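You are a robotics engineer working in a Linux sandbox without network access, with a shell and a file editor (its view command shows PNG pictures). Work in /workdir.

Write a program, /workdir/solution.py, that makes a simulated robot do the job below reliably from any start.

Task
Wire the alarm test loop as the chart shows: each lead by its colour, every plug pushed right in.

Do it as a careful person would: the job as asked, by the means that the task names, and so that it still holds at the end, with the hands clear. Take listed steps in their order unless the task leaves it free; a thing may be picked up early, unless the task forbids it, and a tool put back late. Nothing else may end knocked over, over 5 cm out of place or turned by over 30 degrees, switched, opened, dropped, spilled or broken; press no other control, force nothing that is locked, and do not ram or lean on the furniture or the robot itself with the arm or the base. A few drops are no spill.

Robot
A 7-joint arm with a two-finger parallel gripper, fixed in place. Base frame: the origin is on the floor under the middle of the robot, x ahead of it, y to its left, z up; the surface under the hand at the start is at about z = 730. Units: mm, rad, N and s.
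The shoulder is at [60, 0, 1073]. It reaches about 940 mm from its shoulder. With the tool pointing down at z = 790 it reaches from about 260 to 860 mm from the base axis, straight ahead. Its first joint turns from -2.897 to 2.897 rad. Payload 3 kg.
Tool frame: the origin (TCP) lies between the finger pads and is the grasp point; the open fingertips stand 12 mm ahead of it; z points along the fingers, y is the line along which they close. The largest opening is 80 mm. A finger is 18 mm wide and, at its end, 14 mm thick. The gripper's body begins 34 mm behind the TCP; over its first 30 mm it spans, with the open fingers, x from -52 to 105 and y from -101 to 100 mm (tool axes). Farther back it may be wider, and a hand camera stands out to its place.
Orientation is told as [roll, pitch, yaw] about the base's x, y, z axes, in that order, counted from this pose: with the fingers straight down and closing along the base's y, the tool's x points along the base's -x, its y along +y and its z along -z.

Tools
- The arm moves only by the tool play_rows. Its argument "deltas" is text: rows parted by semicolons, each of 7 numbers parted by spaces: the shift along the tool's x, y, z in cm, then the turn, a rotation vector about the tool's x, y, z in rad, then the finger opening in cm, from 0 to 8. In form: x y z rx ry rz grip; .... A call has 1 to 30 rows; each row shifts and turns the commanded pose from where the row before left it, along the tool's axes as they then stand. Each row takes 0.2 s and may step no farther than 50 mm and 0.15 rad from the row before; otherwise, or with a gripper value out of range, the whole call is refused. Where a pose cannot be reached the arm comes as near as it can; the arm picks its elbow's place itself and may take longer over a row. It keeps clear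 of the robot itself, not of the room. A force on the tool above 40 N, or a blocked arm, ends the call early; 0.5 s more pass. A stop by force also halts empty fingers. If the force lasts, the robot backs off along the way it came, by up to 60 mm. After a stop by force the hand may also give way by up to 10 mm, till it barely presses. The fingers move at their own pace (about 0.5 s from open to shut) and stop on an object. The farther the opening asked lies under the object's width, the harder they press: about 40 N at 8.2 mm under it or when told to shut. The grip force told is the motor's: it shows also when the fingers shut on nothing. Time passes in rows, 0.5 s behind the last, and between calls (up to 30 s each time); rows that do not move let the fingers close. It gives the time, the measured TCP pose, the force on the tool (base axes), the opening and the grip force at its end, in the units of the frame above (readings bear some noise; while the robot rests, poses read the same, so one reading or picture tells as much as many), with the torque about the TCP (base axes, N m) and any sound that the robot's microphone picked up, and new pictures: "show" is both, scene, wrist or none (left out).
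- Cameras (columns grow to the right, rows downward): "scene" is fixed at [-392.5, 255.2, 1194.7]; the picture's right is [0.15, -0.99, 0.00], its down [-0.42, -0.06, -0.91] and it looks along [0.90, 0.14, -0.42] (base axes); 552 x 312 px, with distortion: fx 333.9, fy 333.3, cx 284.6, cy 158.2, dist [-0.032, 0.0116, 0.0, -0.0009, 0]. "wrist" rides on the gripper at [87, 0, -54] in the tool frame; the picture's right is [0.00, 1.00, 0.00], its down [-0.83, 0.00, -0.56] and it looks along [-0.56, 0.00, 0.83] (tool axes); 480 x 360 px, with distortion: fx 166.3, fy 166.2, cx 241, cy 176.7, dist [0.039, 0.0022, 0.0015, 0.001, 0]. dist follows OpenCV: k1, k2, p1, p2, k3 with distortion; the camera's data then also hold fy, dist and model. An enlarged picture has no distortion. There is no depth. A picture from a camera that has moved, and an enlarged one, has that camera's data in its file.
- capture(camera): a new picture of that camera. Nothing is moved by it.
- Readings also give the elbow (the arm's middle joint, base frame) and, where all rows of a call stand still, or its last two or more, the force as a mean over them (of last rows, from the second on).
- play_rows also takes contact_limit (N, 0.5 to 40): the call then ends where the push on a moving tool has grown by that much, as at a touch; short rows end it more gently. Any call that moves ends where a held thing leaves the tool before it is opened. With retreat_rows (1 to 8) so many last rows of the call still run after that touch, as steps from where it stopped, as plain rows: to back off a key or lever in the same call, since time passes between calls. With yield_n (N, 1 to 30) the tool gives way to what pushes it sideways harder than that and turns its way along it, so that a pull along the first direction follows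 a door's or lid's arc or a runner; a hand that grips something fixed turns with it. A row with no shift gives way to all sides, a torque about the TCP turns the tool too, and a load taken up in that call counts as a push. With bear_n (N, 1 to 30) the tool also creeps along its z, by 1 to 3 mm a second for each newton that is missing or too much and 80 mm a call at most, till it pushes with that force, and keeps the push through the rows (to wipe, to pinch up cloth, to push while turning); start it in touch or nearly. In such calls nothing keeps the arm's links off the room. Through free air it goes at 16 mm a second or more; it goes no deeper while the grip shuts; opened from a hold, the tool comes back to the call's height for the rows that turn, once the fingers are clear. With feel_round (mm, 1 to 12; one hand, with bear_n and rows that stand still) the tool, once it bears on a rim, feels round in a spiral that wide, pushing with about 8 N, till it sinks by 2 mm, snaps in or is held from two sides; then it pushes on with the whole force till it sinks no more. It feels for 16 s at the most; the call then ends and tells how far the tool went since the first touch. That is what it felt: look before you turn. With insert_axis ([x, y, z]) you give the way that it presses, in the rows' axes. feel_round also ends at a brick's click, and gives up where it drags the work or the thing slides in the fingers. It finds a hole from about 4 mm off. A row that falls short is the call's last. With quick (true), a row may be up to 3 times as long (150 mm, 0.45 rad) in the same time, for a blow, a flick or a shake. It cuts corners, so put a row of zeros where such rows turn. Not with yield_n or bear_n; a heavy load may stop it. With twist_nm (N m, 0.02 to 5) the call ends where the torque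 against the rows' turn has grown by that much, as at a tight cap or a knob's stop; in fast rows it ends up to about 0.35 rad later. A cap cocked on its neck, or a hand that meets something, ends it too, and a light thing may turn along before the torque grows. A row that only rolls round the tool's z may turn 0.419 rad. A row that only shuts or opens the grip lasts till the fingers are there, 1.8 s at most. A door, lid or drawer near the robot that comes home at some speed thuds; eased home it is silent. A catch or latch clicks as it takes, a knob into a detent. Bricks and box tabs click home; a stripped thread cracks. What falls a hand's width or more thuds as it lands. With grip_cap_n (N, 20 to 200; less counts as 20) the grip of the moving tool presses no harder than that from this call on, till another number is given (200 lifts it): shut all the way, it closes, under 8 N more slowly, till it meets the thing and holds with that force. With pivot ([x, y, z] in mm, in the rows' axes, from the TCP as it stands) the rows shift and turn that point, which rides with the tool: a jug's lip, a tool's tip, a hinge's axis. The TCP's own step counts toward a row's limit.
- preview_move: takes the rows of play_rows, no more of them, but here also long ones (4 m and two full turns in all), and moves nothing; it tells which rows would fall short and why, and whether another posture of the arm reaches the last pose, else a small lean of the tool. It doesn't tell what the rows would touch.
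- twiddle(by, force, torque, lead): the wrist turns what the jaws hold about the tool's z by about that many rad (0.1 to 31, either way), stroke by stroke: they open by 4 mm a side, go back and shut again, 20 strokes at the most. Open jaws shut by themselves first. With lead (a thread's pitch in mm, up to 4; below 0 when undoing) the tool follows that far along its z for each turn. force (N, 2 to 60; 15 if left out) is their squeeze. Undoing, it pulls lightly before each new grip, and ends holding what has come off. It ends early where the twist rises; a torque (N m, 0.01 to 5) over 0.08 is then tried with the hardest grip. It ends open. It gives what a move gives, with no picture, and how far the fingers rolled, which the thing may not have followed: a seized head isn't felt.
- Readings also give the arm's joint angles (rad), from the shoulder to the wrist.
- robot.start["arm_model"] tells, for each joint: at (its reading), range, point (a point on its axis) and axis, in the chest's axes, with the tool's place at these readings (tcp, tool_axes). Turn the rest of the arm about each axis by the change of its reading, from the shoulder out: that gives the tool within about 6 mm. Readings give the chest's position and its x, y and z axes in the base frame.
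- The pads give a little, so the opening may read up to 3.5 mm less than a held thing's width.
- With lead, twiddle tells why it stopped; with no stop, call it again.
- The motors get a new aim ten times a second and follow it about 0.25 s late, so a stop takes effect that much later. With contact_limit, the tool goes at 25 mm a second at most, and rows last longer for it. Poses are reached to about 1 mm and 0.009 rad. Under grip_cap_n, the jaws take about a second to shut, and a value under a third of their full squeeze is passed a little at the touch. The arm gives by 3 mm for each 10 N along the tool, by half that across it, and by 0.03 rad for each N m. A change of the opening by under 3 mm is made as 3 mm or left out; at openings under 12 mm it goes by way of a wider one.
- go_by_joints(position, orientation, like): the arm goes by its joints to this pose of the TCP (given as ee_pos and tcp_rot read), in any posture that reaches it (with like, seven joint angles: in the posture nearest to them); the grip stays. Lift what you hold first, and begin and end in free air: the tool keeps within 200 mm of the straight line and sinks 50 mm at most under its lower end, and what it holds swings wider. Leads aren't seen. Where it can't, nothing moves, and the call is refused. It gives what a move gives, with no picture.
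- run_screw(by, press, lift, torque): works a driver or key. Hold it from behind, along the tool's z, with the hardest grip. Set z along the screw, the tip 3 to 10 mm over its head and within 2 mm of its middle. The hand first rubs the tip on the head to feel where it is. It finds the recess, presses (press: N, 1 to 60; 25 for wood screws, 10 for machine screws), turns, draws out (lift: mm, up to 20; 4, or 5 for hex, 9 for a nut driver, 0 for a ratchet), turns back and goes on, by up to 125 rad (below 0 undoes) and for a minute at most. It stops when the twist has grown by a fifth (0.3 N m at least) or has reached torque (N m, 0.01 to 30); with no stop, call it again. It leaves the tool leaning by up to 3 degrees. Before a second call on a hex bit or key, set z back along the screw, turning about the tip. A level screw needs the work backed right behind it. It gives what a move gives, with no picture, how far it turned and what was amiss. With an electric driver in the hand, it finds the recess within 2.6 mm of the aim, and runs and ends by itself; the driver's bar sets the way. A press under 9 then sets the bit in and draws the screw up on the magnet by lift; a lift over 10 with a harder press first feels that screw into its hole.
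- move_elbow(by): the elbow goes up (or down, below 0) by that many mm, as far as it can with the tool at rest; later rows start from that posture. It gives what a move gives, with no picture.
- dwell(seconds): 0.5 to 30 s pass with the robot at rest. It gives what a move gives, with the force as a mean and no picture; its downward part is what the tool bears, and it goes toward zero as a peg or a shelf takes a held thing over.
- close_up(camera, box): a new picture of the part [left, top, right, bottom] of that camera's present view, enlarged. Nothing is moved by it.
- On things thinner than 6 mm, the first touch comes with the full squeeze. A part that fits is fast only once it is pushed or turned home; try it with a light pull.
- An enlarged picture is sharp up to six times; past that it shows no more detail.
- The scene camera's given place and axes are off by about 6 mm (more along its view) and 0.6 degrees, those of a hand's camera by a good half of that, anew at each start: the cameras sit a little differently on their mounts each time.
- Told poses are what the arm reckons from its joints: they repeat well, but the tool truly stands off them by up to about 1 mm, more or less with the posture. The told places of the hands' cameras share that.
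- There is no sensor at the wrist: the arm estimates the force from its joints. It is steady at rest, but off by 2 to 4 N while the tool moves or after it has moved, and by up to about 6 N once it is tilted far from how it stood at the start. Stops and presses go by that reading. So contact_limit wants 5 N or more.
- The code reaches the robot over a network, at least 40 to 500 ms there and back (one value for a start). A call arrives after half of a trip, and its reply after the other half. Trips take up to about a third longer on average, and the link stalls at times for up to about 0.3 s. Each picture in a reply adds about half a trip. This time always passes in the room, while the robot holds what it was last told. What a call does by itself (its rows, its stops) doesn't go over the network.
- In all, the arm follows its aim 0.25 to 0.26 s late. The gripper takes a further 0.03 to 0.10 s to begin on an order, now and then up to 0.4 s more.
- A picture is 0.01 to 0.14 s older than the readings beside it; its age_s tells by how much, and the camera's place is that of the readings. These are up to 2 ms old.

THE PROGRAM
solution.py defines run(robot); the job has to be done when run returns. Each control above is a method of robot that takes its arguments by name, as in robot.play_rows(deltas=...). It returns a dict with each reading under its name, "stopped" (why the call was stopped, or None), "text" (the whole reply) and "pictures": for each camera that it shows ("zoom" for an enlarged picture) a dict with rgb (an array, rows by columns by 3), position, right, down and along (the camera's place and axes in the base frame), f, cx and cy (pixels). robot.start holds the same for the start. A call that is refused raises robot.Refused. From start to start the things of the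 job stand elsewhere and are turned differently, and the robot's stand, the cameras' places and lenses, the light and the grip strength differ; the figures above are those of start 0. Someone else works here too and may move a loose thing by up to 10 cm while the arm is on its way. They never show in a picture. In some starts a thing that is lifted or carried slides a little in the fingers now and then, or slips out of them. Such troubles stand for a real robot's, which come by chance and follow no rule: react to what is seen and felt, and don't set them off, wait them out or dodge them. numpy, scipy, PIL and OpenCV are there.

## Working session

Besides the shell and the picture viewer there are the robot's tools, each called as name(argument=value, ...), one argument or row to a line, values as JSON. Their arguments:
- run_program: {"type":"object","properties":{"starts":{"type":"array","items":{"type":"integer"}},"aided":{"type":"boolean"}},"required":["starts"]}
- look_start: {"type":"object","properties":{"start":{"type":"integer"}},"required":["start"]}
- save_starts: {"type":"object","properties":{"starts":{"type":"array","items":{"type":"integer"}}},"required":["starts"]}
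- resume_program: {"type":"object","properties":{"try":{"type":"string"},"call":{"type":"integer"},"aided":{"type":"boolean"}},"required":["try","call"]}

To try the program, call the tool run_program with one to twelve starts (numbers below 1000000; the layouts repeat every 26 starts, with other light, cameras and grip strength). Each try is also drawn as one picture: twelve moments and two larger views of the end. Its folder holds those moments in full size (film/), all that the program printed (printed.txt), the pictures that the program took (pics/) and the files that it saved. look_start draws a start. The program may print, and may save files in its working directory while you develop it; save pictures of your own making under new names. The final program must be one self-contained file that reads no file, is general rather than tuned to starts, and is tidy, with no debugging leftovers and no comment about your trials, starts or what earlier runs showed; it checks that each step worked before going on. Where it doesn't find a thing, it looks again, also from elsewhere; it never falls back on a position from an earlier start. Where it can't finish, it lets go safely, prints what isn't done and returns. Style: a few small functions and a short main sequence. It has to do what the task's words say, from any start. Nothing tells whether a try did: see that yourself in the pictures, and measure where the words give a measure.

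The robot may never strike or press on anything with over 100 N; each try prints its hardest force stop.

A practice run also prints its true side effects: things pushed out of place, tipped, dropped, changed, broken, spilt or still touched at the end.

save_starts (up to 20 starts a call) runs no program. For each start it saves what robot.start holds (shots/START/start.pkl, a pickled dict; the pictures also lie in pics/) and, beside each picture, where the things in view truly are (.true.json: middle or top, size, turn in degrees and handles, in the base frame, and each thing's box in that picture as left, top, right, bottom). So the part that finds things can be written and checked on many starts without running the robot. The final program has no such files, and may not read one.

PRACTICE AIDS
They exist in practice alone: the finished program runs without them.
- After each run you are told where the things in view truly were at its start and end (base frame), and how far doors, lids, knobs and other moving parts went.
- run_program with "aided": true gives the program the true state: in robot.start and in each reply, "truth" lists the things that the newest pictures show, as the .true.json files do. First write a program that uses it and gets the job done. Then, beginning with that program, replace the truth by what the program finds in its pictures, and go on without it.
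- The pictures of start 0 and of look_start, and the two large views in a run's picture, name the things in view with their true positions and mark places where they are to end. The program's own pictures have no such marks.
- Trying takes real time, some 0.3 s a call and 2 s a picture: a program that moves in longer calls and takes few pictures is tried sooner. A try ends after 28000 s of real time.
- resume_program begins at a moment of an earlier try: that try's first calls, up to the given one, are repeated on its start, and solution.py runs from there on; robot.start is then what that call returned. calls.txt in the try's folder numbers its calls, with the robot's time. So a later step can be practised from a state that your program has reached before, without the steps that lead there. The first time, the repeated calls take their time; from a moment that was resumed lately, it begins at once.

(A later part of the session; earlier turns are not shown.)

```bash
cd /workdir; cat > dev/base.py <<'EOF'
import numpy as np, cv2, pickle, time
from scipy.spatial.transform import Rotation as Rot
R0 = np.diag([-1.0, 1.0, -1.0])
def rot_of(rpy): return Rot.from_euler('xyz', rpy).as_matrix() @ R0
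def tool(yaw, lean=0.0, roll=0.0):
    # lean>0: the fingers point toward the tool's -x (away from the camera)
    return Rot.from_euler('z', yaw).as_matrix() @ R0 @ Rot.from_euler('y', -lean).as_matrix() @ Rot.from_euler('x', roll).as_matrix()
class Arm:
    def __init__(s, robot):
        s.r = robot; s.take(robot.start); s.grip = 8.0; s.log=[]
    def take(s, o):
        s.o = o; s.p = np.array(o['ee_pos'], float); s.R = rot_of(o['tcp_rot']); return o
    def rows(s, ways, step=45., turn=0.14):
        p, R = s.p, s.R; out = []
        for (q, Q) in ways:
            q = np.array(q, float)
            rv = Rot.from_matrix(R.T @ Q).as_rotvec()
            n = int(max(1, np.ceil(np.linalg.norm(q - p) / step), np.ceil(np.linalg.norm(rv) / turn)))
            d = (q - p) / n
            for i in range(n):
                out.append(np.r_[R.T @ d / 10, rv / n, s.grip]); R = R @ Rot.from_rotvec(rv / n).as_matrix()
            p = q
        return out
    def play(s, rows, **kw):
        for i in range(0, len(rows), 30):
            o = s.take(s.r.play_rows(deltas=';'.join(' '.join('%.5f' % v for v in r) for r in rows[i:i+30]), **kw))
            if o['stopped']: print('STOP', o['stopped']); break
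        return o
    def go(s, p, R, step=45., **kw):
        o = s.play(s.rows([(p, R)], step), **kw)
        print('go', np.round(p,1), '->', s.p, 'rot err', np.round(Rot.from_matrix(s.R.T@R).as_rotvec(),3), 'F', o['wrist_force'], 't', o['time'], 'q', o['joint angles'])
        return o
    def shot(s, name, box=None, cam='wrist'):
        o = s.r.capture(camera=cam) if box is None else s.r.close_up(camera=cam, box=box)
        pic = o['pictures'][cam if box is None else 'zoom']
        cv2.imwrite(name + '.png', pic['rgb'][..., ::-1]); pickle.dump((pic, s.p, s.R, o.get('truth')), open(name + '.pkl', 'wb'))
        s.last=o
        return pic
EOF
cat dev/base.py > solution.py; cat >> solution.py <<'EOF'
def run(robot):
    a = Arm(robot)
    print(robot.start.get('truth'))
    a.go([400, 380, 1000], tool(np.pi/2, 0.0))
    print(a.o['text'])
    p=a.shot('a'); print(a.last.keys(), a.last['text'])
    a.go([400, 400, 950], tool(np.pi/2, 0.5))
    a.shot('b')
    p=a.shot('b_z', [120,60,360,240]); print({k:(v if k!='rgb' else v.shape) for k,v in p.items()}); print(a.last['text'])
    a.go([400, 450, 830], tool(np.pi/2, 0.3))
    a.shot('c')
    p=a.shot('c_z', [120,120,360,300]); print({k:(v if k!='rgb' else v.shape) for k,v in p.items()})
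    p=a.shot('c_zz', [200,170,280,230]); print({k:(v if k!='rgb' else v.shape) for k,v in p.items()})
    p=a.shot('c_full', [0,0,480,360]); print({k:(v if k!='rgb' else v.shape) for k,v in p.items()})
    p=a.shot('c_wide', [0,150,480,250]); print({k:(v if k!='rgb' else v.shape) for k,v in p.items()})
    a.go([186, 478, 800], tool(np.pi, 0.0))
    a.shot('d')
    a.shot('d_z', [160,100,320,220])
    print(robot.preview_move(deltas='0 0 -5 0 0 0 8')['text'])
EOF
```

```text
(no output)
```

run_program(
  starts=[0],
  aided=true,
)

```text
start 0: the program ran to its end; ended at 12 s after 15 calls; force stops 0; side effects: none; picture: runs/003_start0/film.png
truly, at the start (base frame, mm): red lead middle [317.0, 433.0, 733.0]; red plug middle [84.0, 392.0, 737.0], turned 100.0 degrees; red plug middle [550.0, 471.0, 737.0], turned 100.0 degrees; yellow lead middle [479.0, 299.0, 733.0]; yellow plug middle [243.0, 290.0, 737.0], turned 92.0 degrees; yellow plug middle [714.0, 310.0, 737.0], turned 92.0 degrees; green lead middle [422.0, 488.0, 733.0]; green plug middle [186.0, 478.0, 737.0], turned 93.0 degrees; green plug middle [658.0, 499.0, 737.0], turned 93.0 degrees; blue lead middle [319.0, 343.0, 733.0]; blue plug middle [83.0, 343.0, 737.0], turned 90.0 degrees; blue plug middle [555.0, 344.0, 737.0], turned 90.0 degrees; orange lead middle [413.0, 411.0, 733.0]; orange plug middle [178.0, 381.0, 737.0], turned 98.0 degrees; orange plug middle [646.0, 443.0, 737.0], turned 98.0 degrees; yellow dust cap middle [-15.0, 370.0, 744.0], turned 0.0 degrees
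truly, at the end (base frame, mm): red lead middle [317.0, 433.0, 733.0]; red plug middle [84.0, 392.0, 737.0], turned 100.0 degrees; yellow lead middle [479.0, 299.0, 733.0]; yellow plug middle [243.0, 290.0, 737.0], turned 92.0 degrees; yellow plug middle [714.0, 310.0, 737.0], turned 92.0 degrees; green lead middle [422.0, 488.0, 733.0]; green plug middle [186.0, 478.0, 737.0], turned 93.0 degrees; blue lead middle [319.0, 343.0, 733.0]; blue plug middle [83.0, 343.0, 737.0], turned 90.0 degrees; blue plug middle [555.0, 344.0, 737.0], turned 90.0 degrees; orange lead middle [413.0, 411.0, 733.0]; orange plug middle [178.0, 381.0, 737.0], turned 98.0 degrees; orange plug middle [646.0, 443.0, 737.0], turned 98.0 degrees; yellow dust cap middle [-15.0, 370.0, 744.0], turned 0.0 degrees; alarm cover middle [-65.0, 540.0, 752.0], turned 0.0 degrees; grey chamber lid middle [-95.0, 390.0, 736.0], turned 0.0 degrees
': [59.0, 59.0, 28.0], 'yaw': 0.0, 'tilt': 0, 'foot_top_z': [730.0, 758.0]}]
go [ 400  380 1000] -> [400.7 379.8 999.3] rot err [ 0.002 -0.002  0.007] F [-0.1, -0.4, -1.1] t 3.0 q [1.299, -0.024, -0.457, 2.293, -0.014, 0.873, -0.726]
time: 3.0
ee_pos: [400.7, 379.8, 999.3]
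tcp_rot: [0.002, 0.002, 1.578]
wrist_force: [-0.1, -0.4, -1.1]
wrist_torque: [0.02, 0.08, 0.09]
finger_gap: 80.0
grasp_force: 0.0
joint angles: [1.299, -0.024, -0.457, 2.293, -0.014, 0.873, -0.726]
elbow: [112.9, 54.0, 1391.0]
joints allow a turn about the tool's z of: [2.793, -2.793]
chest position: [-0.0, 0.1, 1073.0]
chest axes: [[1.0, 0.0, 0.0], [0.0, 1.0, 0.0], [0.0, 0.0, 1.0]]
dict_keys(['stopped', 'text', 'taken', 'truth', 'pictures']) taken
go [400 400 950] -> [399.9 400.2 950.6] rot err [-0.005  0.006  0.   ] F [-2.2, 0.0, -1.9] t 4.7 q [1.312, 0.033, -0.443, 2.463, 0.956, 0.405, -1.545]
{'position': array([400.2, 298.4, 955. ]), 'right': array([-1.    ,  0.0037, -0.0043]), 'down': array([-0.0021,  0.4527,  0.8916]), 'along': array([ 0.0053,  0.8916, -0.4527]), 'f': 335.2, 'cx': 242.3, 'cy': 231.6, 'age_s': 0.018, 'rgb': (358, 480, 3)}
2.02 times; it has an f, cx and cy of its own
go [400 450 830] -> [399.9 449.1 829.3] rot err [ 0.002 -0.007 -0.007] F [0.1, 0.1, -0.6] t 6.5 q [1.407, 0.468, -0.442, 2.231, 1.023, 0.407, -1.473]
{'position': array([399.7, 350.2, 854.9]), 'right': array([-1.    ,  0.006 ,  0.0015]), 'down': array([0.005 , 0.6272, 0.7789]), 'along': array([ 0.0037,  0.7789, -0.6272]), 'f': 336.7, 'cx': 242.3, 'cy': 114.5, 'age_s': 0.032, 'rgb': (358, 480, 3)}
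{'position': array([399.7, 350.2, 854.9]), 'right': array([-1.    ,  0.0062,  0.0016]), 'down': array([0.0051, 0.627 , 0.779 ]), 'along': array([ 0.0038,  0.779 , -0.627 ]), 'f': 998.2, 'cx': 246.1, 'cy': 40.0, 'age_s': 0.016, 'rgb': (358, 480, 3)}
{'position': array([399.7, 350.2, 854.9]), 'right': array([-1.    ,  0.0063,  0.0017]), 'down': array([0.0052, 0.6269, 0.7791]), 'along': array([ 0.0038,  0.7791, -0.6269]), 'f': 172.8, 'cx': 241.5, 'cy': 176.8, 'age_s': 0.032, 'rgb': (358, 480, 3)}
{'position': array([399.7, 350.2, 854.9]), 'right': array([-1.    ,  0.0063,  0.0017]), 'down': array([0.0052, 0.6269, 0.7791]), 'along': array([ 0.0038,  0.7791, -0.6269]), 'f': 179.1, 'cx': 241.6, 'cy': 168.7, 'age_s': 0.026, 'rgb': (358, 480, 3)}
go [186 478 800] -> [186.5 477.8 800.5] rot err [-0.    -0.007  0.004] F [-0.3, 0.4, -1.3] t 10.9 q [1.717, 0.405, -0.353, 2.393, 0.353, 0.386, -2.082]
every row is in reach
```

```bash
cd /workdir; ls runs/003_start0 runs/003_start0/*/; cat runs/003_start0/calls.txt; cat > dev/mont.py <<'EOF'
import sys, cv2, numpy as np
out=sys.argv[1]; n=int(sys.argv[2]); sc=float(sys.argv[3])
L=[]
for f in sys.argv[4:]:
    im=cv2.imread(f)
    if im is None: print('missing',f); continue
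    im=cv2.resize(im,None,fx=sc,fy=sc,interpolation=cv2.INTER_CUBIC if sc>1 else cv2.INTER_AREA)
    cv2.putText(im,'/'.join(f.split('/')[-3:]).replace('runs/','').replace('pics/','').replace('.png',''),(3,12),0,0.42,(0,255,255),1); L.append(im)
H=max(i.shape[0] for i in L); W=max(i.shape[1] for i in L)
L=[np.pad(i,((0,H-i.shape[0]),(0,W-i.shape[1]),(0,0))) for i in L]
L+= [np.zeros_like(L[0])]*((-len(L))%n)
cv2.imwrite(out,np.vstack([np.hstack(L[i:i+n]) for i in range(0,len(L),n)]))
EOF
d=runs/003_start0; python3 dev/mont.py dev/m.png 3 1.3 $d/{a,b,b_z,c,c_z,c_zz,c_full,d,d_z}.png
```

```text
runs/003_start0:
a.pkl
a.png
b.pkl
b.png
b_z.pkl
b_z.png
c.pkl
c.png
c_full.pkl
c_full.png
c_wide.pkl
c_wide.png
c_z.pkl
c_z.png
c_zz.pkl
c_zz.png
calls.txt
d.pkl
d.png
d_z.pkl
d_z.png
film
film.png
pics
printed.txt
solution.py

runs/003_start0/film/:
00_0s.png
01_0s.png
02_5s.png
03_5s.png
04_5s.png
05_5s.png
06_11s.png
07_11s.png
08_11s.png
09_11s.png
10_12s.png
11_12s.png

runs/003_start0/pics/:
000_scene.json
000_scene.png
000_wrist.json
000_wrist.png
002_wrist.json
002_wrist.png
004_wrist.json
004_wrist.png
005_zoom.json
005_zoom.png
008_wrist.json
008_wrist.png
009_zoom.json
009_zoom.png
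010_zoom.json
010_zoom.png
011_zoom.json
011_zoom.png
012_zoom.json
012_zoom.png
015_wrist.json
015_wrist.png
016_zoom.json
016_zoom.png
1 3.0 s play_rows
2 3.2 s capture
3 4.7 s play_rows
4 4.9 s capture
5 5.2 s close_up
6 6.5 s play_rows
7 6.7 s capture
8 7.0 s close_up
9 7.2 s close_up
10 7.5 s close_up
11 7.7 s close_up
12 10.9 s play_rows
13 11.0 s capture
14 11.3 s close_up
15 11.6 s preview_move
```

View /workdir/dev/m.png

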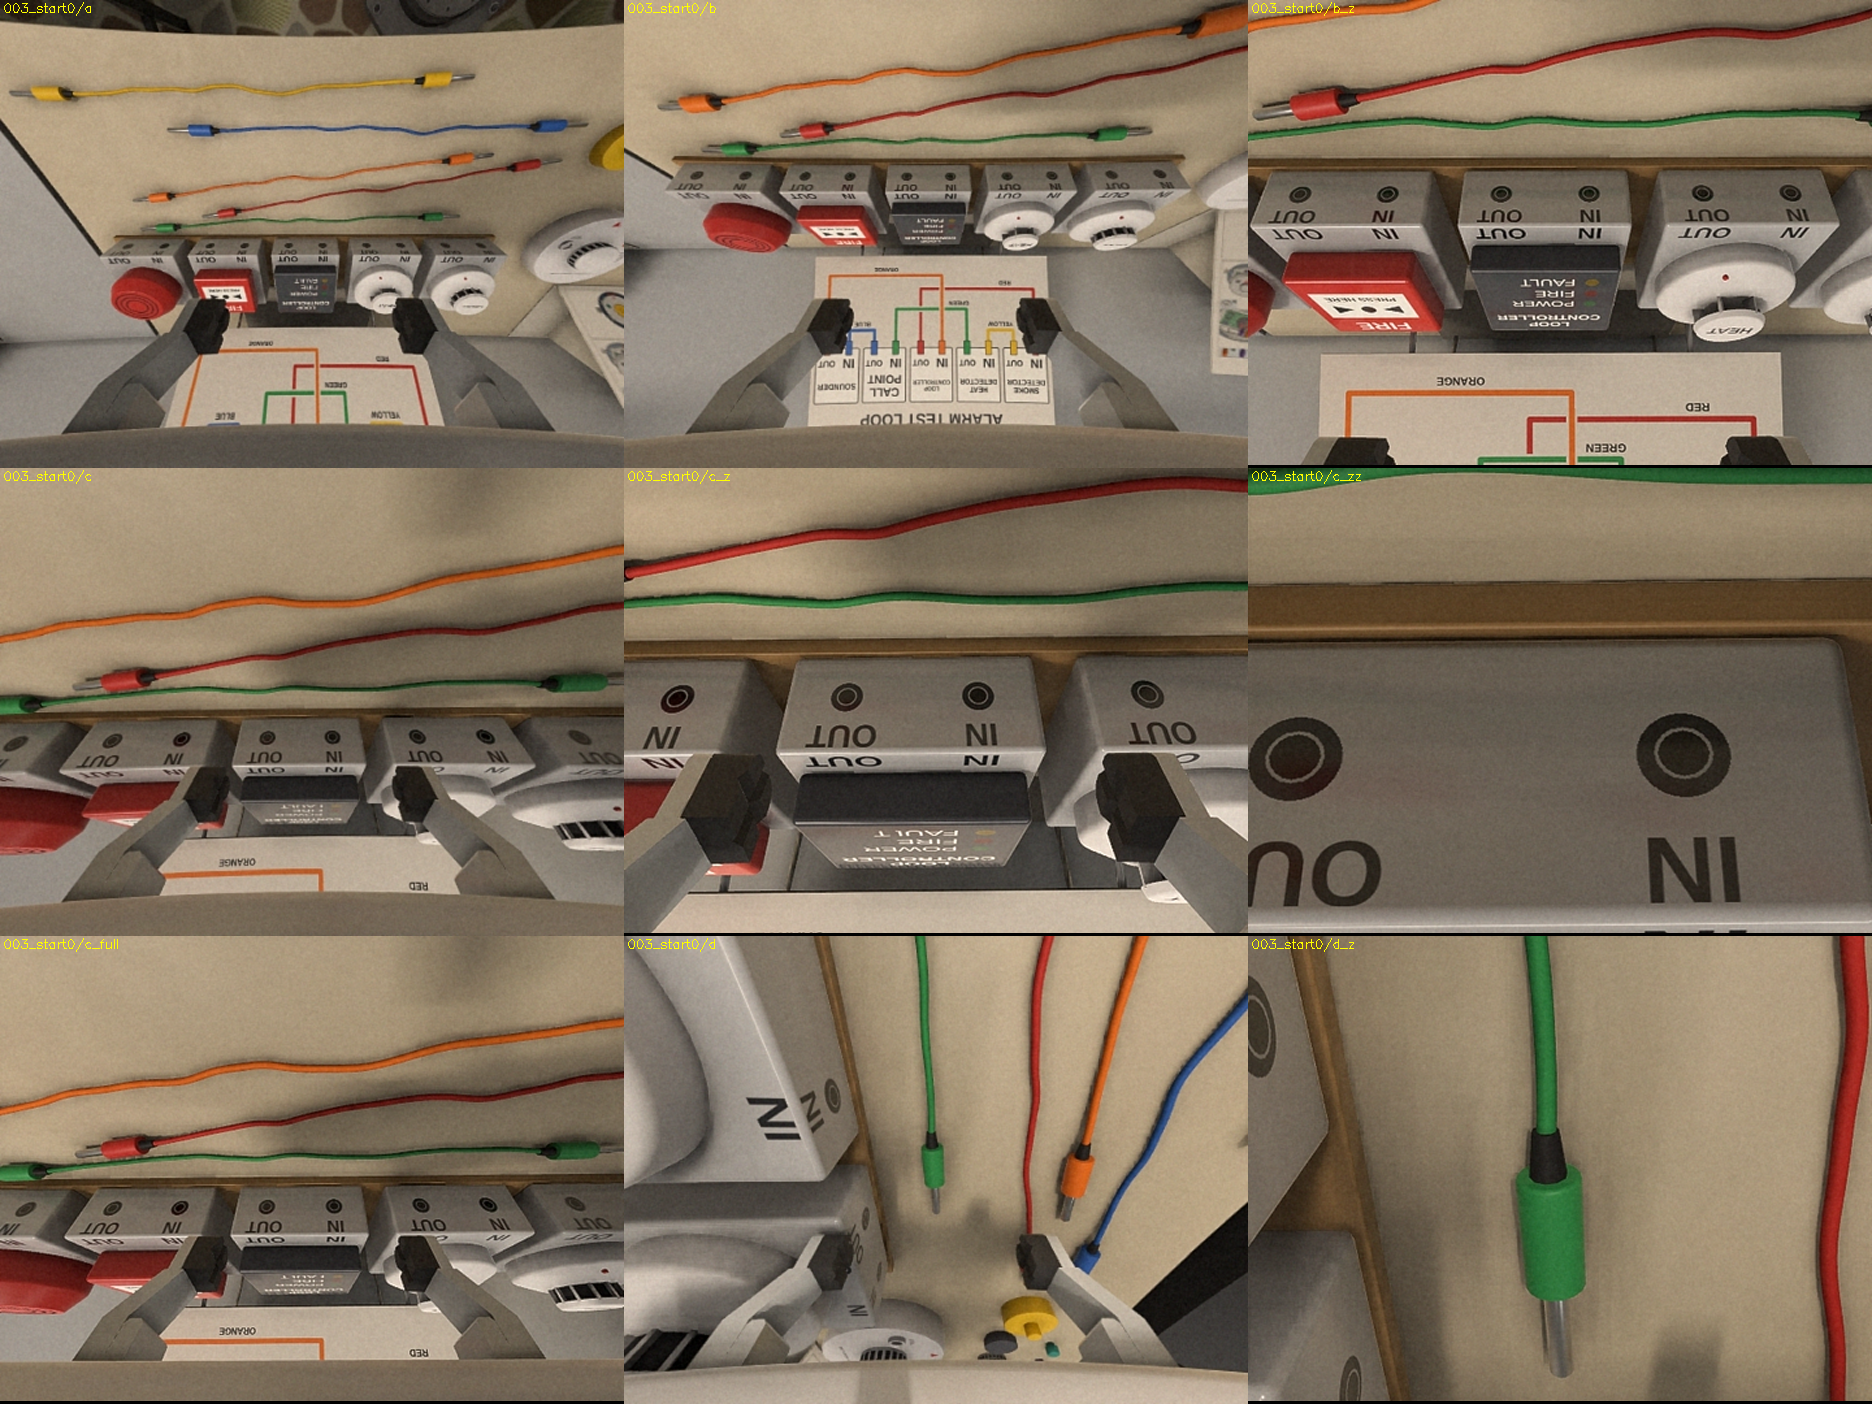

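```bash
cd /workdir; cat > dev/geo.py <<'EOF'
import numpy as np, pickle, cv2
def load(f): return pickle.load(open(f+'.pkl','rb'))[0]
def ray(pic,u,v):
    if 'dist' in pic:
        K=np.array([[pic['f'],0,pic['cx']],[0,pic['fy'],pic['cy']],[0,0,1]])
        x,y=cv2.undistortPoints(np.array([[[u,v]]],float),K,np.array(pic['dist'],float))[0,0]
    else: x,y=(u-pic['cx'])/pic['f'],(v-pic['cy'])/pic['f']
    d=x*pic['right']+y*pic['down']+pic['along']; return np.array(pic['position']),d/np.linalg.norm(d)
def tri(rs):
    A=sum(np.eye(3)-np.outer(d,d) for o,d in rs); b=sum((np.eye(3)-np.outer(d,d))@o for o,d in rs)
    p=np.linalg.solve(A,b); return np.round(p,1),[round(np.linalg.norm(np.cross(p-o,d)),2) for o,d in rs]
def hit(r,ax,val):
    o,d=r; return np.round(o+d*(val-o[ax])/d[ax],1)
EOF
cd dev; python3 -c "
from geo import *
D='../runs/003_start0/'
P={k:load(D+k) for k in 'a b b_z c c_z c_zz c_full d d_z'.split()}
off={'a':(0,0),'b':(624,0),'b_z':(1248,0),'c':(0,468),'c_z':(624,468),'c_zz':(1248,468),'c_full':(0,936),'d':(624,936),'d_z':(1248,936)}
def r(k,u,v): return ray(P[k],(u-off[k][0]+.5)/1.3-.5,(v-off[k][1]+.5)/1.3-.5)
print('ctrl IN',tri([r('b_z',1588,192),r('c_z',977,695),r('c_zz',1683,755)]))
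print('ctrl OUT',tri([r('b_z',1500,193),r('c_z',846,697),r('c_zz',1296,758)]))
print('heat OUT',tri([r('b_z',1702,192),r('c_z',1147,694)]))
print('smoke IN',tri([r('b',1160,174),r('d',833,1095)]))
Y=535
for u,v in [(696,176),(746,176),(805,176),(850,176),(906,176),(950,176),(1006,176),(1052,176),(1111,175),(1160,174)]: print(hit(r('b',u,v),1,Y))
print('disc',hit(r('c_zz',1636,755),1,Y),hit(r('c_zz',1731,755),1,Y),'ring',hit(r('c_zz',1655,755),1,Y),hit(r('c_zz',1711,755),1,Y))
print('box corners',hit(r('c_z',797,660),1,Y),hit(r('c_z',1032,657),1,Y),hit(r('c_z',777,752),1,Y),hit(r('c_z',1046,752),1,Y))
print('ctrl top front',tri([r('b_z',1472,262),r('c_z',795,825)]),tri([r('b_z',1622,259),r('c_z',1031,820)]))
print('plug',[hit(r('d_z',u,v),2,737) for u,v in [(1546,1130),(1548,1175),(1556,1290),(1562,1375),(1519,1230),(1583,1230),(1542,1330),(1570,1330),(1533,1050),(1557,1050)]])
print('chart',tri([r('a',317,350),r('b_z',1571,393),r('c',321,871)]),tri([r('a',192,350),r('b_z',1348,393)]),tri([r('a',414,366),r('b_z',1755,418)]), tri([r('a',346,393),r('b',966,309)]))
print('table edge',hit(r('a',310,36),2,730))
"
```

```text
ctrl IN (array([384.5, 519.7, 762.5]), [np.float64(1.12), np.float64(0.52), np.float64(0.76)])
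ctrl OUT (array([442.6, 524.5, 760. ]), [np.float64(1.39), np.float64(0.4), np.float64(0.99)])
heat OUT (array([310.9, 519.7, 762.2]), [np.float64(0.5), np.float64(0.5)])
smoke IN (array([260.9, 447.3, 855.7]), [np.float64(30.65), np.float64(30.65)])
[726.2 535.  754.3]
[663.5 535.  752.9]
[585.7 535.  751.6]
[524.2 535.  750.9]
[446.2 535.  750.3]
[384.5 535.  750.2]
[306.6 535.  750.5]
[244. 535. 751.]
[166.1 535.  750.3]
[104.2 535.  749.7]
disc [389.8 535.  754.3] [374.7 535.  754.4] ring [386.8 535.  754.3] [377.9 535.  754.4]
box corners [472.2 535.  733.4] [353.8 535.  732.3] [471.3 535.  781.1] [354.4 535.  781.5]
ctrl top front (array([456.6, 527.6, 812.1]), [np.float64(1.47), np.float64(1.47)]) (array([366.3, 523.6, 811.8]), [np.float64(0.45), np.float64(0.45)])
plug [array([219.2, 481.2, 737. ]), array([209.2, 480.9, 737. ]), array([179.2, 479.5, 737. ]), array([151.6, 478.2, 737. ]), array([195.7, 487.4, 737. ]), array([195.7, 473.6, 737. ]), array([166.8, 483. , 737. ]), array([166.8, 476.3, 737. ]), array([235. , 483.3, 737. ]), array([235. , 478.9, 737. ])]
chart (array([394. , 689.7, 849.4]), [np.float64(0.64), np.float64(1.09), np.float64(1.59)]) (array([601.6, 678.9, 853.6]), [np.float64(7.9), np.float64(7.9)]) (array([231.1, 692.6, 871.2]), [np.float64(0.15), np.float64(0.15)]) (array([349.9, 708.4, 905.1]), [np.float64(1.22), np.float64(1.22)])
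table edge [405.8 253.4 730. ]
```

```bash
cd /workdir; cat dev/base.py > solution.py; cat >> solution.py <<'EOF'
def proj(pic, P):
    d = np.array(P) - pic['position']; z = d @ pic['along']
    return pic['cx'] + pic['f'] * (d @ pic['right']) / z, pic['cy'] + pic['f'] * (d @ pic['down']) / z
def run(robot):
    a = Arm(robot)
    sc = robot.start['pictures']['scene']
    def side(name):
        u, v = proj(sc, a.p + [0,0,70])
        a.shot(name, [int(u-100), max(0,int(v-75)), int(u+100), max(0,int(v-75))+150], 'scene')
    a.grip=1.4
    a.go([50, 400, 1000], tool(np.pi/2+0.2, 0.0)); side('s0'); a.shot('w0'); a.shot('w0z',[160,200,320,320])
    a.go([50, 400, 1000], tool(0.2, 0.0)); side('s1')
    a.go([50, 400, 1000], tool(np.pi+0.2, 0.0)); side('s2')
    a.go([50, 400, 1000], tool(np.pi/2+0.2, 0.0, 0.5)); side('s3')
    a.grip=8
    a.go([0, 540, 860], tool(0.0, 0.2)); a.shot('p0'); a.shot('p0z',[160,120,400,300])
    a.go([400, 520, 900], tool(0.0, 0.2)); a.shot('p1'); a.shot('p1z',[160,120,400,300])
    a.go([400, 560, 900], tool(np.pi/2, -0.3)); a.shot('p2'); a.shot('p2z',[120,60,360,240])
    a.go([400, 450, 900], tool(np.pi/2, 0.0)); a.shot('p3'); a.shot('p3z',[120,100,360,280])
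EOF
```

```text
(no output)
```

run_program(
  starts=[0],
)

```text
start 0: the program ran to its end; ended at 27 s after 22 calls; force stops 0; side effects: none; picture: runs/004_start0/film.png
truly, at the start (base frame, mm): red lead middle [317.0, 433.0, 733.0]; red plug middle [84.0, 392.0, 737.0], turned 100.0 degrees; red plug middle [550.0, 471.0, 737.0], turned 100.0 degrees; yellow lead middle [479.0, 299.0, 733.0]; yellow plug middle [243.0, 290.0, 737.0], turned 92.0 degrees; yellow plug middle [714.0, 310.0, 737.0], turned 92.0 degrees; green lead middle [422.0, 488.0, 733.0]; green plug middle [186.0, 478.0, 737.0], turned 93.0 degrees; green plug middle [658.0, 499.0, 737.0], turned 93.0 degrees; blue lead middle [319.0, 343.0, 733.0]; blue plug middle [83.0, 343.0, 737.0], turned 90.0 degrees; blue plug middle [555.0, 344.0, 737.0], turned 90.0 degrees; orange lead middle [413.0, 411.0, 733.0]; orange plug middle [178.0, 381.0, 737.0], turned 98.0 degrees; orange plug middle [646.0, 443.0, 737.0], turned 98.0 degrees; yellow dust cap middle [-15.0, 370.0, 744.0], turned 0.0 degrees
truly, at the end (base frame, mm): red lead middle [317.0, 433.0, 733.0]; red plug middle [84.0, 392.0, 737.0], turned 100.0 degrees; red plug middle [550.0, 471.0, 737.0], turned 100.0 degrees; yellow lead middle [479.0, 299.0, 733.0]; yellow plug middle [243.0, 290.0, 737.0], turned 92.0 degrees; yellow plug middle [714.0, 310.0, 737.0], turned 92.0 degrees; green lead middle [422.0, 488.0, 733.0]; green plug middle [186.0, 478.0, 737.0], turned 93.0 degrees; green plug middle [658.0, 499.0, 737.0], turned 93.0 degrees; blue lead middle [319.0, 343.0, 733.0]; blue plug middle [83.0, 343.0, 737.0], turned 90.0 degrees; blue plug middle [555.0, 344.0, 737.0],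 turned 90.0 degrees; orange lead middle [413.0, 411.0, 733.0]; orange plug middle [178.0, 381.0, 737.0], turned 98.0 degrees; orange plug middle [646.0, 443.0, 737.0], turned 98.0 degrees; yellow dust cap middle [-15.0, 370.0, 744.0], turned 0.0 degrees
go [  50  400 1000] -> [  50.6  399.7 1000. ] rot err [ 0.004 -0.005  0.001] F [0.2, 0.2, -1.2] t 3.2 q [1.74, -0.353, -0.147, 2.637, -0.063, 0.859, -0.127]
go [  50  400 1000] -> [ 49.3 399.9 999.6] rot err [-0.     0.002 -0.002] F [-0.1, 0.3, -1.2] t 7.0 q [1.484, -0.353, 0.115, 2.641, 0.051, 0.85, 1.361]
go [  50  400 1000] -> [ 49.3 399.9 999.3] rot err [ 1.000e-03 -2.000e-03  1.998e+00] F [-0.7, 1.6, -1.2] t 9.8 q [0.595, -0.618, 0.993, 2.606, 0.613, 0.998, 2.073]
go [  50  400 1000] -> [  49.2  399.8 1000.1] rot err [ 0.003  0.002 -0.002] F [-1.0, 0.3, -2.2] t 14.7 q [1.018, -0.463, 0.752, 2.681, -0.262, 0.798, 0.134]
go [  0 540 860] -> [8.000e-01 5.413e+02 8.594e+02] rot err [-0.004  0.002 -0.009] F [-0.7, -0.7, -1.1] t 18.3 q [1.487, 0.353, 0.225, 2.203, -0.452, 0.675, 2.073]
go [400 520 900] -> [400.1 522.5 899.8] rot err [ 0.004 -0.001  0.008] F [-2.1, -0.2, 0.5] t 21.3 q [0.949, 0.407, 0.07, 2.012, -0.328, 0.641, 1.26]
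go [400 560 900] -> [400.7 559.2 900.3] rot err [-0.001 -0.002  0.003] F [-1.1, 0.1, -1.0] t 24.9 q [0.784, 0.7, 0.361, 1.496, -0.384, 1.281, -0.312]
go [400 450 900] -> [398.5 450.3 899.7] rot err [-0.005 -0.    -0.004] F [-1.6, 1.5, -1.1] t 26.7 q [0.487, 0.318, 0.442, 2.168, -0.216, 0.693, -0.49]
```

```bash
cd /workdir; d=runs/004_start0; python3 dev/mont.py dev/m.png 4 1 $d/{s0,s1,s2,s3,w0,w0z,p0,p0z,p1,p1z,p2z,p3z}.png
```

```text
(no output)
```

View /workdir/dev/m.png

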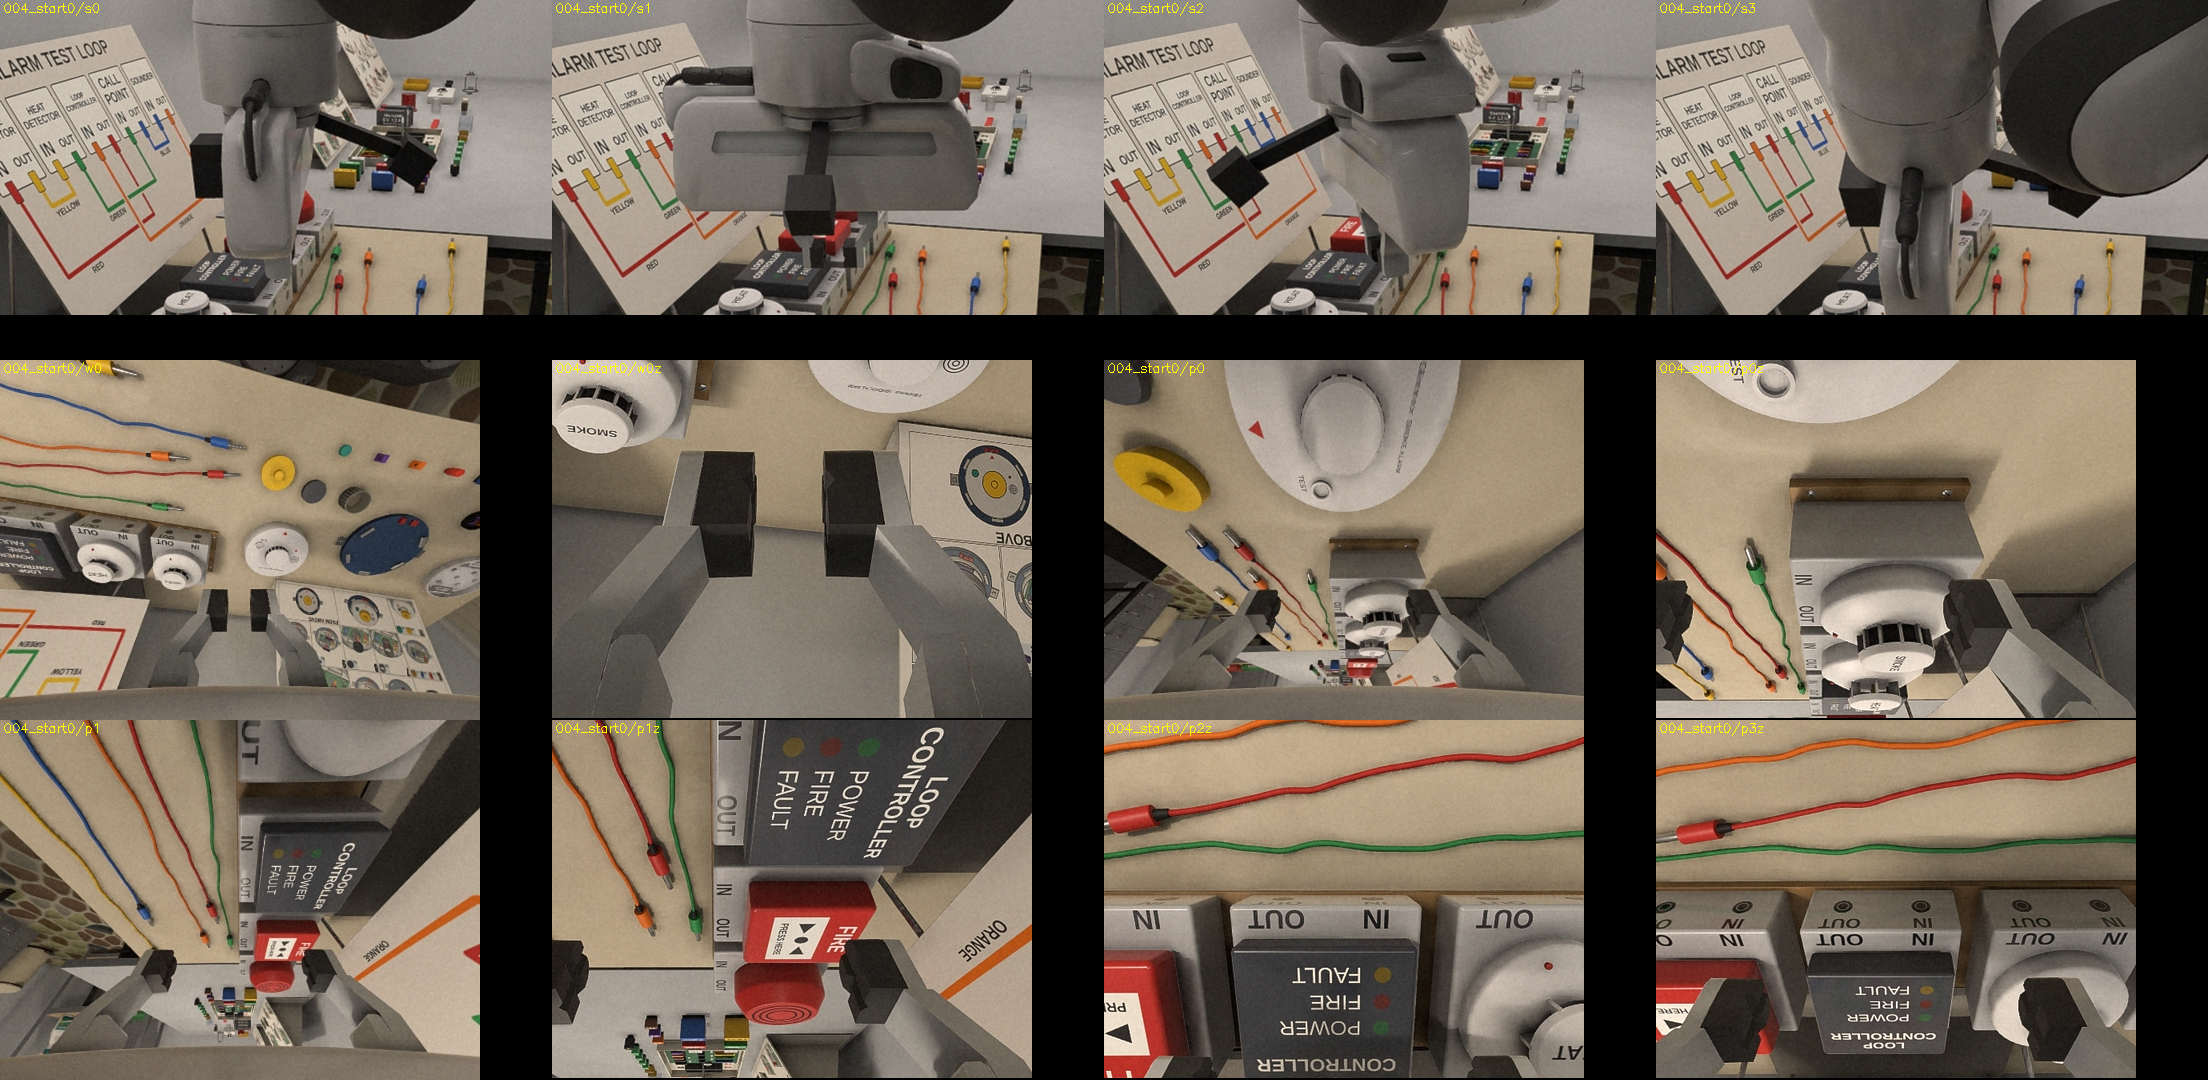

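```bash
cd /workdir; cat >> dev/geo.py <<'EOF'
def proj(pic,P):
    P=np.atleast_2d(np.array(P,float)); d=P-pic['position']; c=np.c_[d@pic['right'],d@pic['down'],d@pic['along']]
    K=np.array([[pic['f'],0,pic['cx']],[0,pic.get('fy',pic['f']),pic['cy']],[0,0,1]])
    return cv2.projectPoints(c,np.zeros(3),np.zeros(3),K,np.array(pic.get('dist',[0,0,0,0,0]),float))[0][:,0]
EOF
cd dev; python3 -c "
from geo import *
D='../runs/004_start0/'
names='s0,s1,s2,s3,w0,w0z,p0,p0z,p1,p1z,p2z,p3z'.split(',')
P={k:load(D+k) for k in names}
off={k:(552*(i%4),360*(i//4)) for i,k in enumerate(names)}
def r(k,u,v): return ray(P[k],u-off[k][0],v-off[k][1])
def rt(k,u,v):
    pic,p,R,_=pickle.load(open(D+k+'.pkl','rb')); o,d=r(k,u,v); return R.T@(o-p),R.T@d
print('blackbox',[hit(rt('s0',u,v),1,y) for y in (20,) for u,v in [(194,135),(196,197),(222,197)]])
print('cam',[hit(rt('s0',u,v),1,12) for u,v in [(415,137),(437,160),(415,186),(391,166)]])
print('hand end',[hit(rt('s0',u,v),1,100) for u,v in [(228,258),(290,258),(224,130),(294,130)]], rt('s0',228,258))
print('front',[hit(rt('s1',u,v),0,20) for u,v in [(686,209),(966,209),(672,150),(979,150)]])
print('ctrl corner', tri([r('p1z',745,864),r('p2z',1233,946),r('p3z',1809,966)]))
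print('box corner',tri([r('p1z',714,846),r('p2z',1230,906),r('p3z',1801,928)]))
print('heat box corner',tri([r('p1',238,781),r('p2z',1441,907),r('p3z',1981,928)]))
print('smoke side',[hit(r('p0z',u,v),0,90) for u,v in [(1791,500),(1966,500),(1791,560),(1982,557)]])
print('smoke prof',[hit(r('p0z',u,v),0,145) for u,v in [(1818,610),(1855,640),(1860,660),(1935,640)]])
print('base',[hit(r('p0z',u,v),2,730) for u,v in [(1790,477),(1969,477)]],[hit(r('p0z',u,v),2,738) for u,v in [(1789,484),(1970,484)]])
print('fingers',[hit(rt('w0z',u,v),0,9) for u,v in [(754,452),(755,524),(700,524),(664,524),(680,452),(823,452),(898,452),(915,524)]])
"
cd ..; cat dev/base.py > solution.py; cat >> solution.py <<'EOF'
def run(robot):
    a = Arm(robot)
    a.grip=1.4
    P=[430,318]
    a.go(P+[900], tool(np.pi/2, 0.0))
    for yaw,lean,roll in [(90,0,0),(90,15,0),(90,25,0),(90,35,0),(90,45,0),(-45,0,0),(0,-30,0),(0,-45,0),(0,-55,0),(0,-65,0),(0,0,15),(0,0,25),(0,0,35)]:
        if yaw==-45: continue
        R=tool(*np.radians([yaw,lean,roll]))
        xy=np.array(P,float)
        if yaw==90: xy=np.array([430,400.])
        if roll: xy=np.array([430,380.])
        a.go(list(xy)+[830],R)
        a.go(list(xy)+[790],R)
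        a.go(list(xy)+[735],R,step=3,contact_limit=5)
        print('TOUCH',yaw,lean,roll,a.p[2]-730,a.o['wrist_force'],a.o['wrist_torque'])
        a.go(list(xy)+[830],R)
EOF
```

```text
blackbox [array([-49. ,  20. , -92.6]), array([-52.7,  20. , -51.6]), array([-35.7,  20. , -51.2])]
cam [array([ 92.6,  12. , -87.1]), array([107.5,  12. , -71.4]), array([ 92.9,  12. , -53.7]), array([ 76.7,  12. , -67.9])]
hand end [array([-20. , 100. , -40.8]), array([ 14.7, 100. , -39.9]), array([ -14.7,  100. , -113. ]), array([  21.6,  100. , -112.4])] (array([  54.00476352,  463.81341072, -192.57869964]), array([-0.18445712, -0.90709102,  0.37836682]))
front [array([ 20. ,  95. , -43.2]), array([ 20. , -90.5, -40.1]), array([ 20. ,  97.7, -82.9]), array([ 20. , -98.4, -80.5])]
ctrl corner (array([461. , 539. , 806.2]), [np.float64(1.76), np.float64(2.14), np.float64(2.33)])
box corner (array([467. , 520.9, 787.8]), [np.float64(1.51), np.float64(2.06), np.float64(1.08)])
heat box corner (array([342.1, 523. , 780.1]), [np.float64(6.49), np.float64(4.07), np.float64(3.07)])
smoke side [array([ 90. , 517.7, 740.4]), array([ 90. , 641.4, 740.9]), array([ 90. , 520.7, 787.9]), array([ 90. , 637.7, 786.2])]
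smoke prof [array([145. , 536.5, 796.1]), array([145. , 561.4, 816.3]), array([145. , 563.8, 828.5]), array([145. , 614.9, 816.4])]
base [array([ 77.2, 517.2, 730. ]), array([ 77.9, 643.1, 730. ])] [array([ 75.8, 517.2, 738. ]), array([ 76.4, 640.9, 738. ])]
fingers [array([ 9. , -8.1,  8.6]), array([ 9. , -7. , -5.8]), array([  9. , -16. ,  -5.7]), array([  9. , -22. ,  -5.7]), array([  9. , -22.1,   8.7]), array([9. , 4.8, 8.6]), array([ 9. , 18.9,  8.5]), array([ 9. , 19.3, -5.8])]
```

run_program(
  starts=[0],
)

```text
start 0: the program ran to its end; ended at 86 s after 49 calls; force stops 0; side effects: none; picture: runs/005_start0/film.png
truly, at the start (base frame, mm): red lead middle [317.0, 433.0, 733.0]; red plug middle [84.0, 392.0, 737.0], turned 100.0 degrees; red plug middle [550.0, 471.0, 737.0], turned 100.0 degrees; yellow lead middle [479.0, 299.0, 733.0]; yellow plug middle [243.0, 290.0, 737.0], turned 92.0 degrees; yellow plug middle [714.0, 310.0, 737.0], turned 92.0 degrees; green lead middle [422.0, 488.0, 733.0]; green plug middle [186.0, 478.0, 737.0], turned 93.0 degrees; green plug middle [658.0, 499.0, 737.0], turned 93.0 degrees; blue lead middle [319.0, 343.0, 733.0]; blue plug middle [83.0, 343.0, 737.0], turned 90.0 degrees; blue plug middle [555.0, 344.0, 737.0], turned 90.0 degrees; orange lead middle [413.0, 411.0, 733.0]; orange plug middle [178.0, 381.0, 737.0], turned 98.0 degrees; orange plug middle [646.0, 443.0, 737.0], turned 98.0 degrees; yellow dust cap middle [-15.0, 370.0, 744.0], turned 0.0 degrees
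truly, at the end (base frame, mm): red lead middle [317.0, 433.0, 733.0]; red plug middle [84.0, 392.0, 737.0], turned 100.0 degrees; red plug middle [550.0, 471.0, 737.0], turned 100.0 degrees; yellow lead middle [479.0, 299.0, 733.0]; yellow plug middle [243.0, 288.0, 737.0], turned 93.0 degrees; yellow plug middle [715.0, 309.0, 737.0], turned 92.0 degrees; green lead middle [422.0, 488.0, 733.0]; green plug middle [186.0, 478.0, 737.0], turned 93.0 degrees; blue lead middle [320.0, 343.0, 733.0]; blue plug middle [83.0, 341.0, 737.0], turned 90.0 degrees; blue plug middle [556.0, 343.0, 737.0], turned 90.0 degrees; orange lead middle [413.0, 411.0, 733.0]; orange plug middle [179.0, 381.0, 737.0], turned 98.0 degrees
380. 830.] -> [431.  381.1 830.5] rot err [-0.    -0.004  0.004] F [-0.5, -0.4, -1.2] t 67.9 q [1.218, 0.461, -0.379, 2.135, -0.003, 0.777, 0.857]
go [430. 380. 790.] -> [430.  380.2 789.3] rot err [-0.     0.002 -0.006] F [-0.7, 1.2, -2.1] t 68.8 q [1.197, 0.552, -0.353, 2.128, 0.021, 0.693, 0.862]
STOP stopped in row 17: the force on the tool changed by as much as was asked; the commanded pose now lies on the row's line, as far along as the tool got
go [430. 380. 735.] -> [429.4 379.3 747.3] rot err [0.002 0.005 0.003] F [-1.7, 0.3, 2.5] t 72.8 q [1.169, 0.649, -0.318, 2.103, 0.044, 0.616, 0.852]
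TOUCH 0 0 15 17.299999999999955 [-1.7, 0.3, 2.5] [0.1, -0.07, 0.21]
go [430. 380. 830.] -> [430.6 379.5 829.7] rot err [ 0.005 -0.002 -0.   ] F [-0.6, -1.2, 0.6] t 73.8 q [1.201, 0.456, -0.363, 2.143, -0.012, 0.766, 0.867]
go [430. 380. 830.] -> [429.8 380.1 829.9] rot err [-0.006  0.004 -0.004] F [-1.0, -0.2, -0.9] t 74.9 q [1.257, 0.532, -0.393, 2.023, -0.101, 0.969, 0.956]
go [430. 380. 790.] -> [430.3 380.3 791. ] rot err [-0.002 -0.004  0.007] F [0.5, 1.2, -0.1] t 75.8 q [1.227, 0.616, -0.363, 2.004, -0.077, 0.904, 0.942]
STOP stopped in row 16: the force on the tool changed by as much as was asked; the commanded pose now lies on the row's line, as far along as the tool got
go [430. 380. 735.] -> [430.1 379.9 750.1] rot err [0.    0.002 0.005] F [0.3, -1.1, 0.6] t 79.6 q [1.208, 0.705, -0.34, 1.984, -0.065, 0.831, 0.953]
TOUCH 0 0 25 20.100000000000023 [0.3, -1.1, 0.6] [0.23, 0.1, 0.23]
go [430. 380. 830.] -> [429.7 379.1 830. ] rot err [ 0.    -0.002 -0.004] F [-1.3, 0.2, -2.4] t 80.8 q [1.236, 0.524, -0.374, 2.028, -0.108, 0.963, 0.958]
go [430. 380. 830.] -> [430.  380.5 829.9] rot err [ 0.004 -0.006 -0.003] F [-0.6, -1.2, -0.4] t 81.8 q [1.265, 0.614, -0.382, 1.894, -0.159, 1.164, 0.997]
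go [430. 380. 790.] -> [430.7 379.5 790. ] rot err [-0.003  0.007 -0.002] F [0.9, -1.4, 0.1] t 82.7 q [1.251, 0.698, -0.365, 1.88, -0.155, 1.098, 1.014]
STOP stopped in row 10: the force on the tool changed by as much as was asked; the commanded pose now lies on the row's line, as far along as the tool got
go [430. 380. 735.] -> [429.9 380.2 767.2] rot err [0.001 0.005 0.003] F [-0.1, 0.4, 1.0] t 85.3 q [1.237, 0.744, -0.349, 1.869, -0.145, 1.061, 1.014]
TOUCH 0 0 35 37.200000000000045 [-0.1, 0.4, 1.0] [0.2, 0.0, 0.17]
go [430. 380. 830.] -> [430.1 379.1 830.2] rot err [ 0.004 -0.003  0.001] F [0.4, -0.9, -0.7] t 86.3 q [1.251, 0.607, -0.368, 1.901, -0.169, 1.161, 1.0]
```

```bash
cd /workdir; grep -E "TOUCH" runs/005_start0/printed.txt
```

```text
TOUCH 90 0 0 14.5 [-0.9, 1.3, 0.6] [0.03, -0.12, 0.03]
TOUCH 90 15 0 14.399999999999977 [-2.4, 0.7, -1.2] [-0.12, -0.08, 0.01]
TOUCH 90 25 0 15.100000000000023 [-1.6, 1.1, 0.2] [-0.16, -0.06, 0.0]
TOUCH 90 35 0 15.399999999999977 [-2.5, 0.3, -0.5] [-0.08, -0.12, -0.09]
TOUCH 90 45 0 32.10000000000002 [-2.3, 1.2, 0.6] [-0.34, 0.17, -0.29]
TOUCH 0 -30 0 18.399999999999977 [-0.8, 1.9, 1.8] [-0.12, 0.12, 0.12]
TOUCH 0 -45 0 18.200000000000045 [-1.5, 1.3, 0.4] [-0.11, 0.11, 0.19]
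TOUCH 0 -55 0 54.299999999999955 [-1.6, 1.2, -1.4] [-0.13, 0.17, -0.05]
TOUCH 0 -65 0 28.100000000000023 [-0.6, 0.0, -0.7] [0.16, 0.03, -0.1]
TOUCH 0 0 15 17.299999999999955 [-1.7, 0.3, 2.5] [0.1, -0.07, 0.21]
TOUCH 0 0 25 20.100000000000023 [0.3, -1.1, 0.6] [0.23, 0.1, 0.23]
TOUCH 0 0 35 37.200000000000045 [-0.1, 0.4, 1.0] [0.2, 0.0, 0.17]
```

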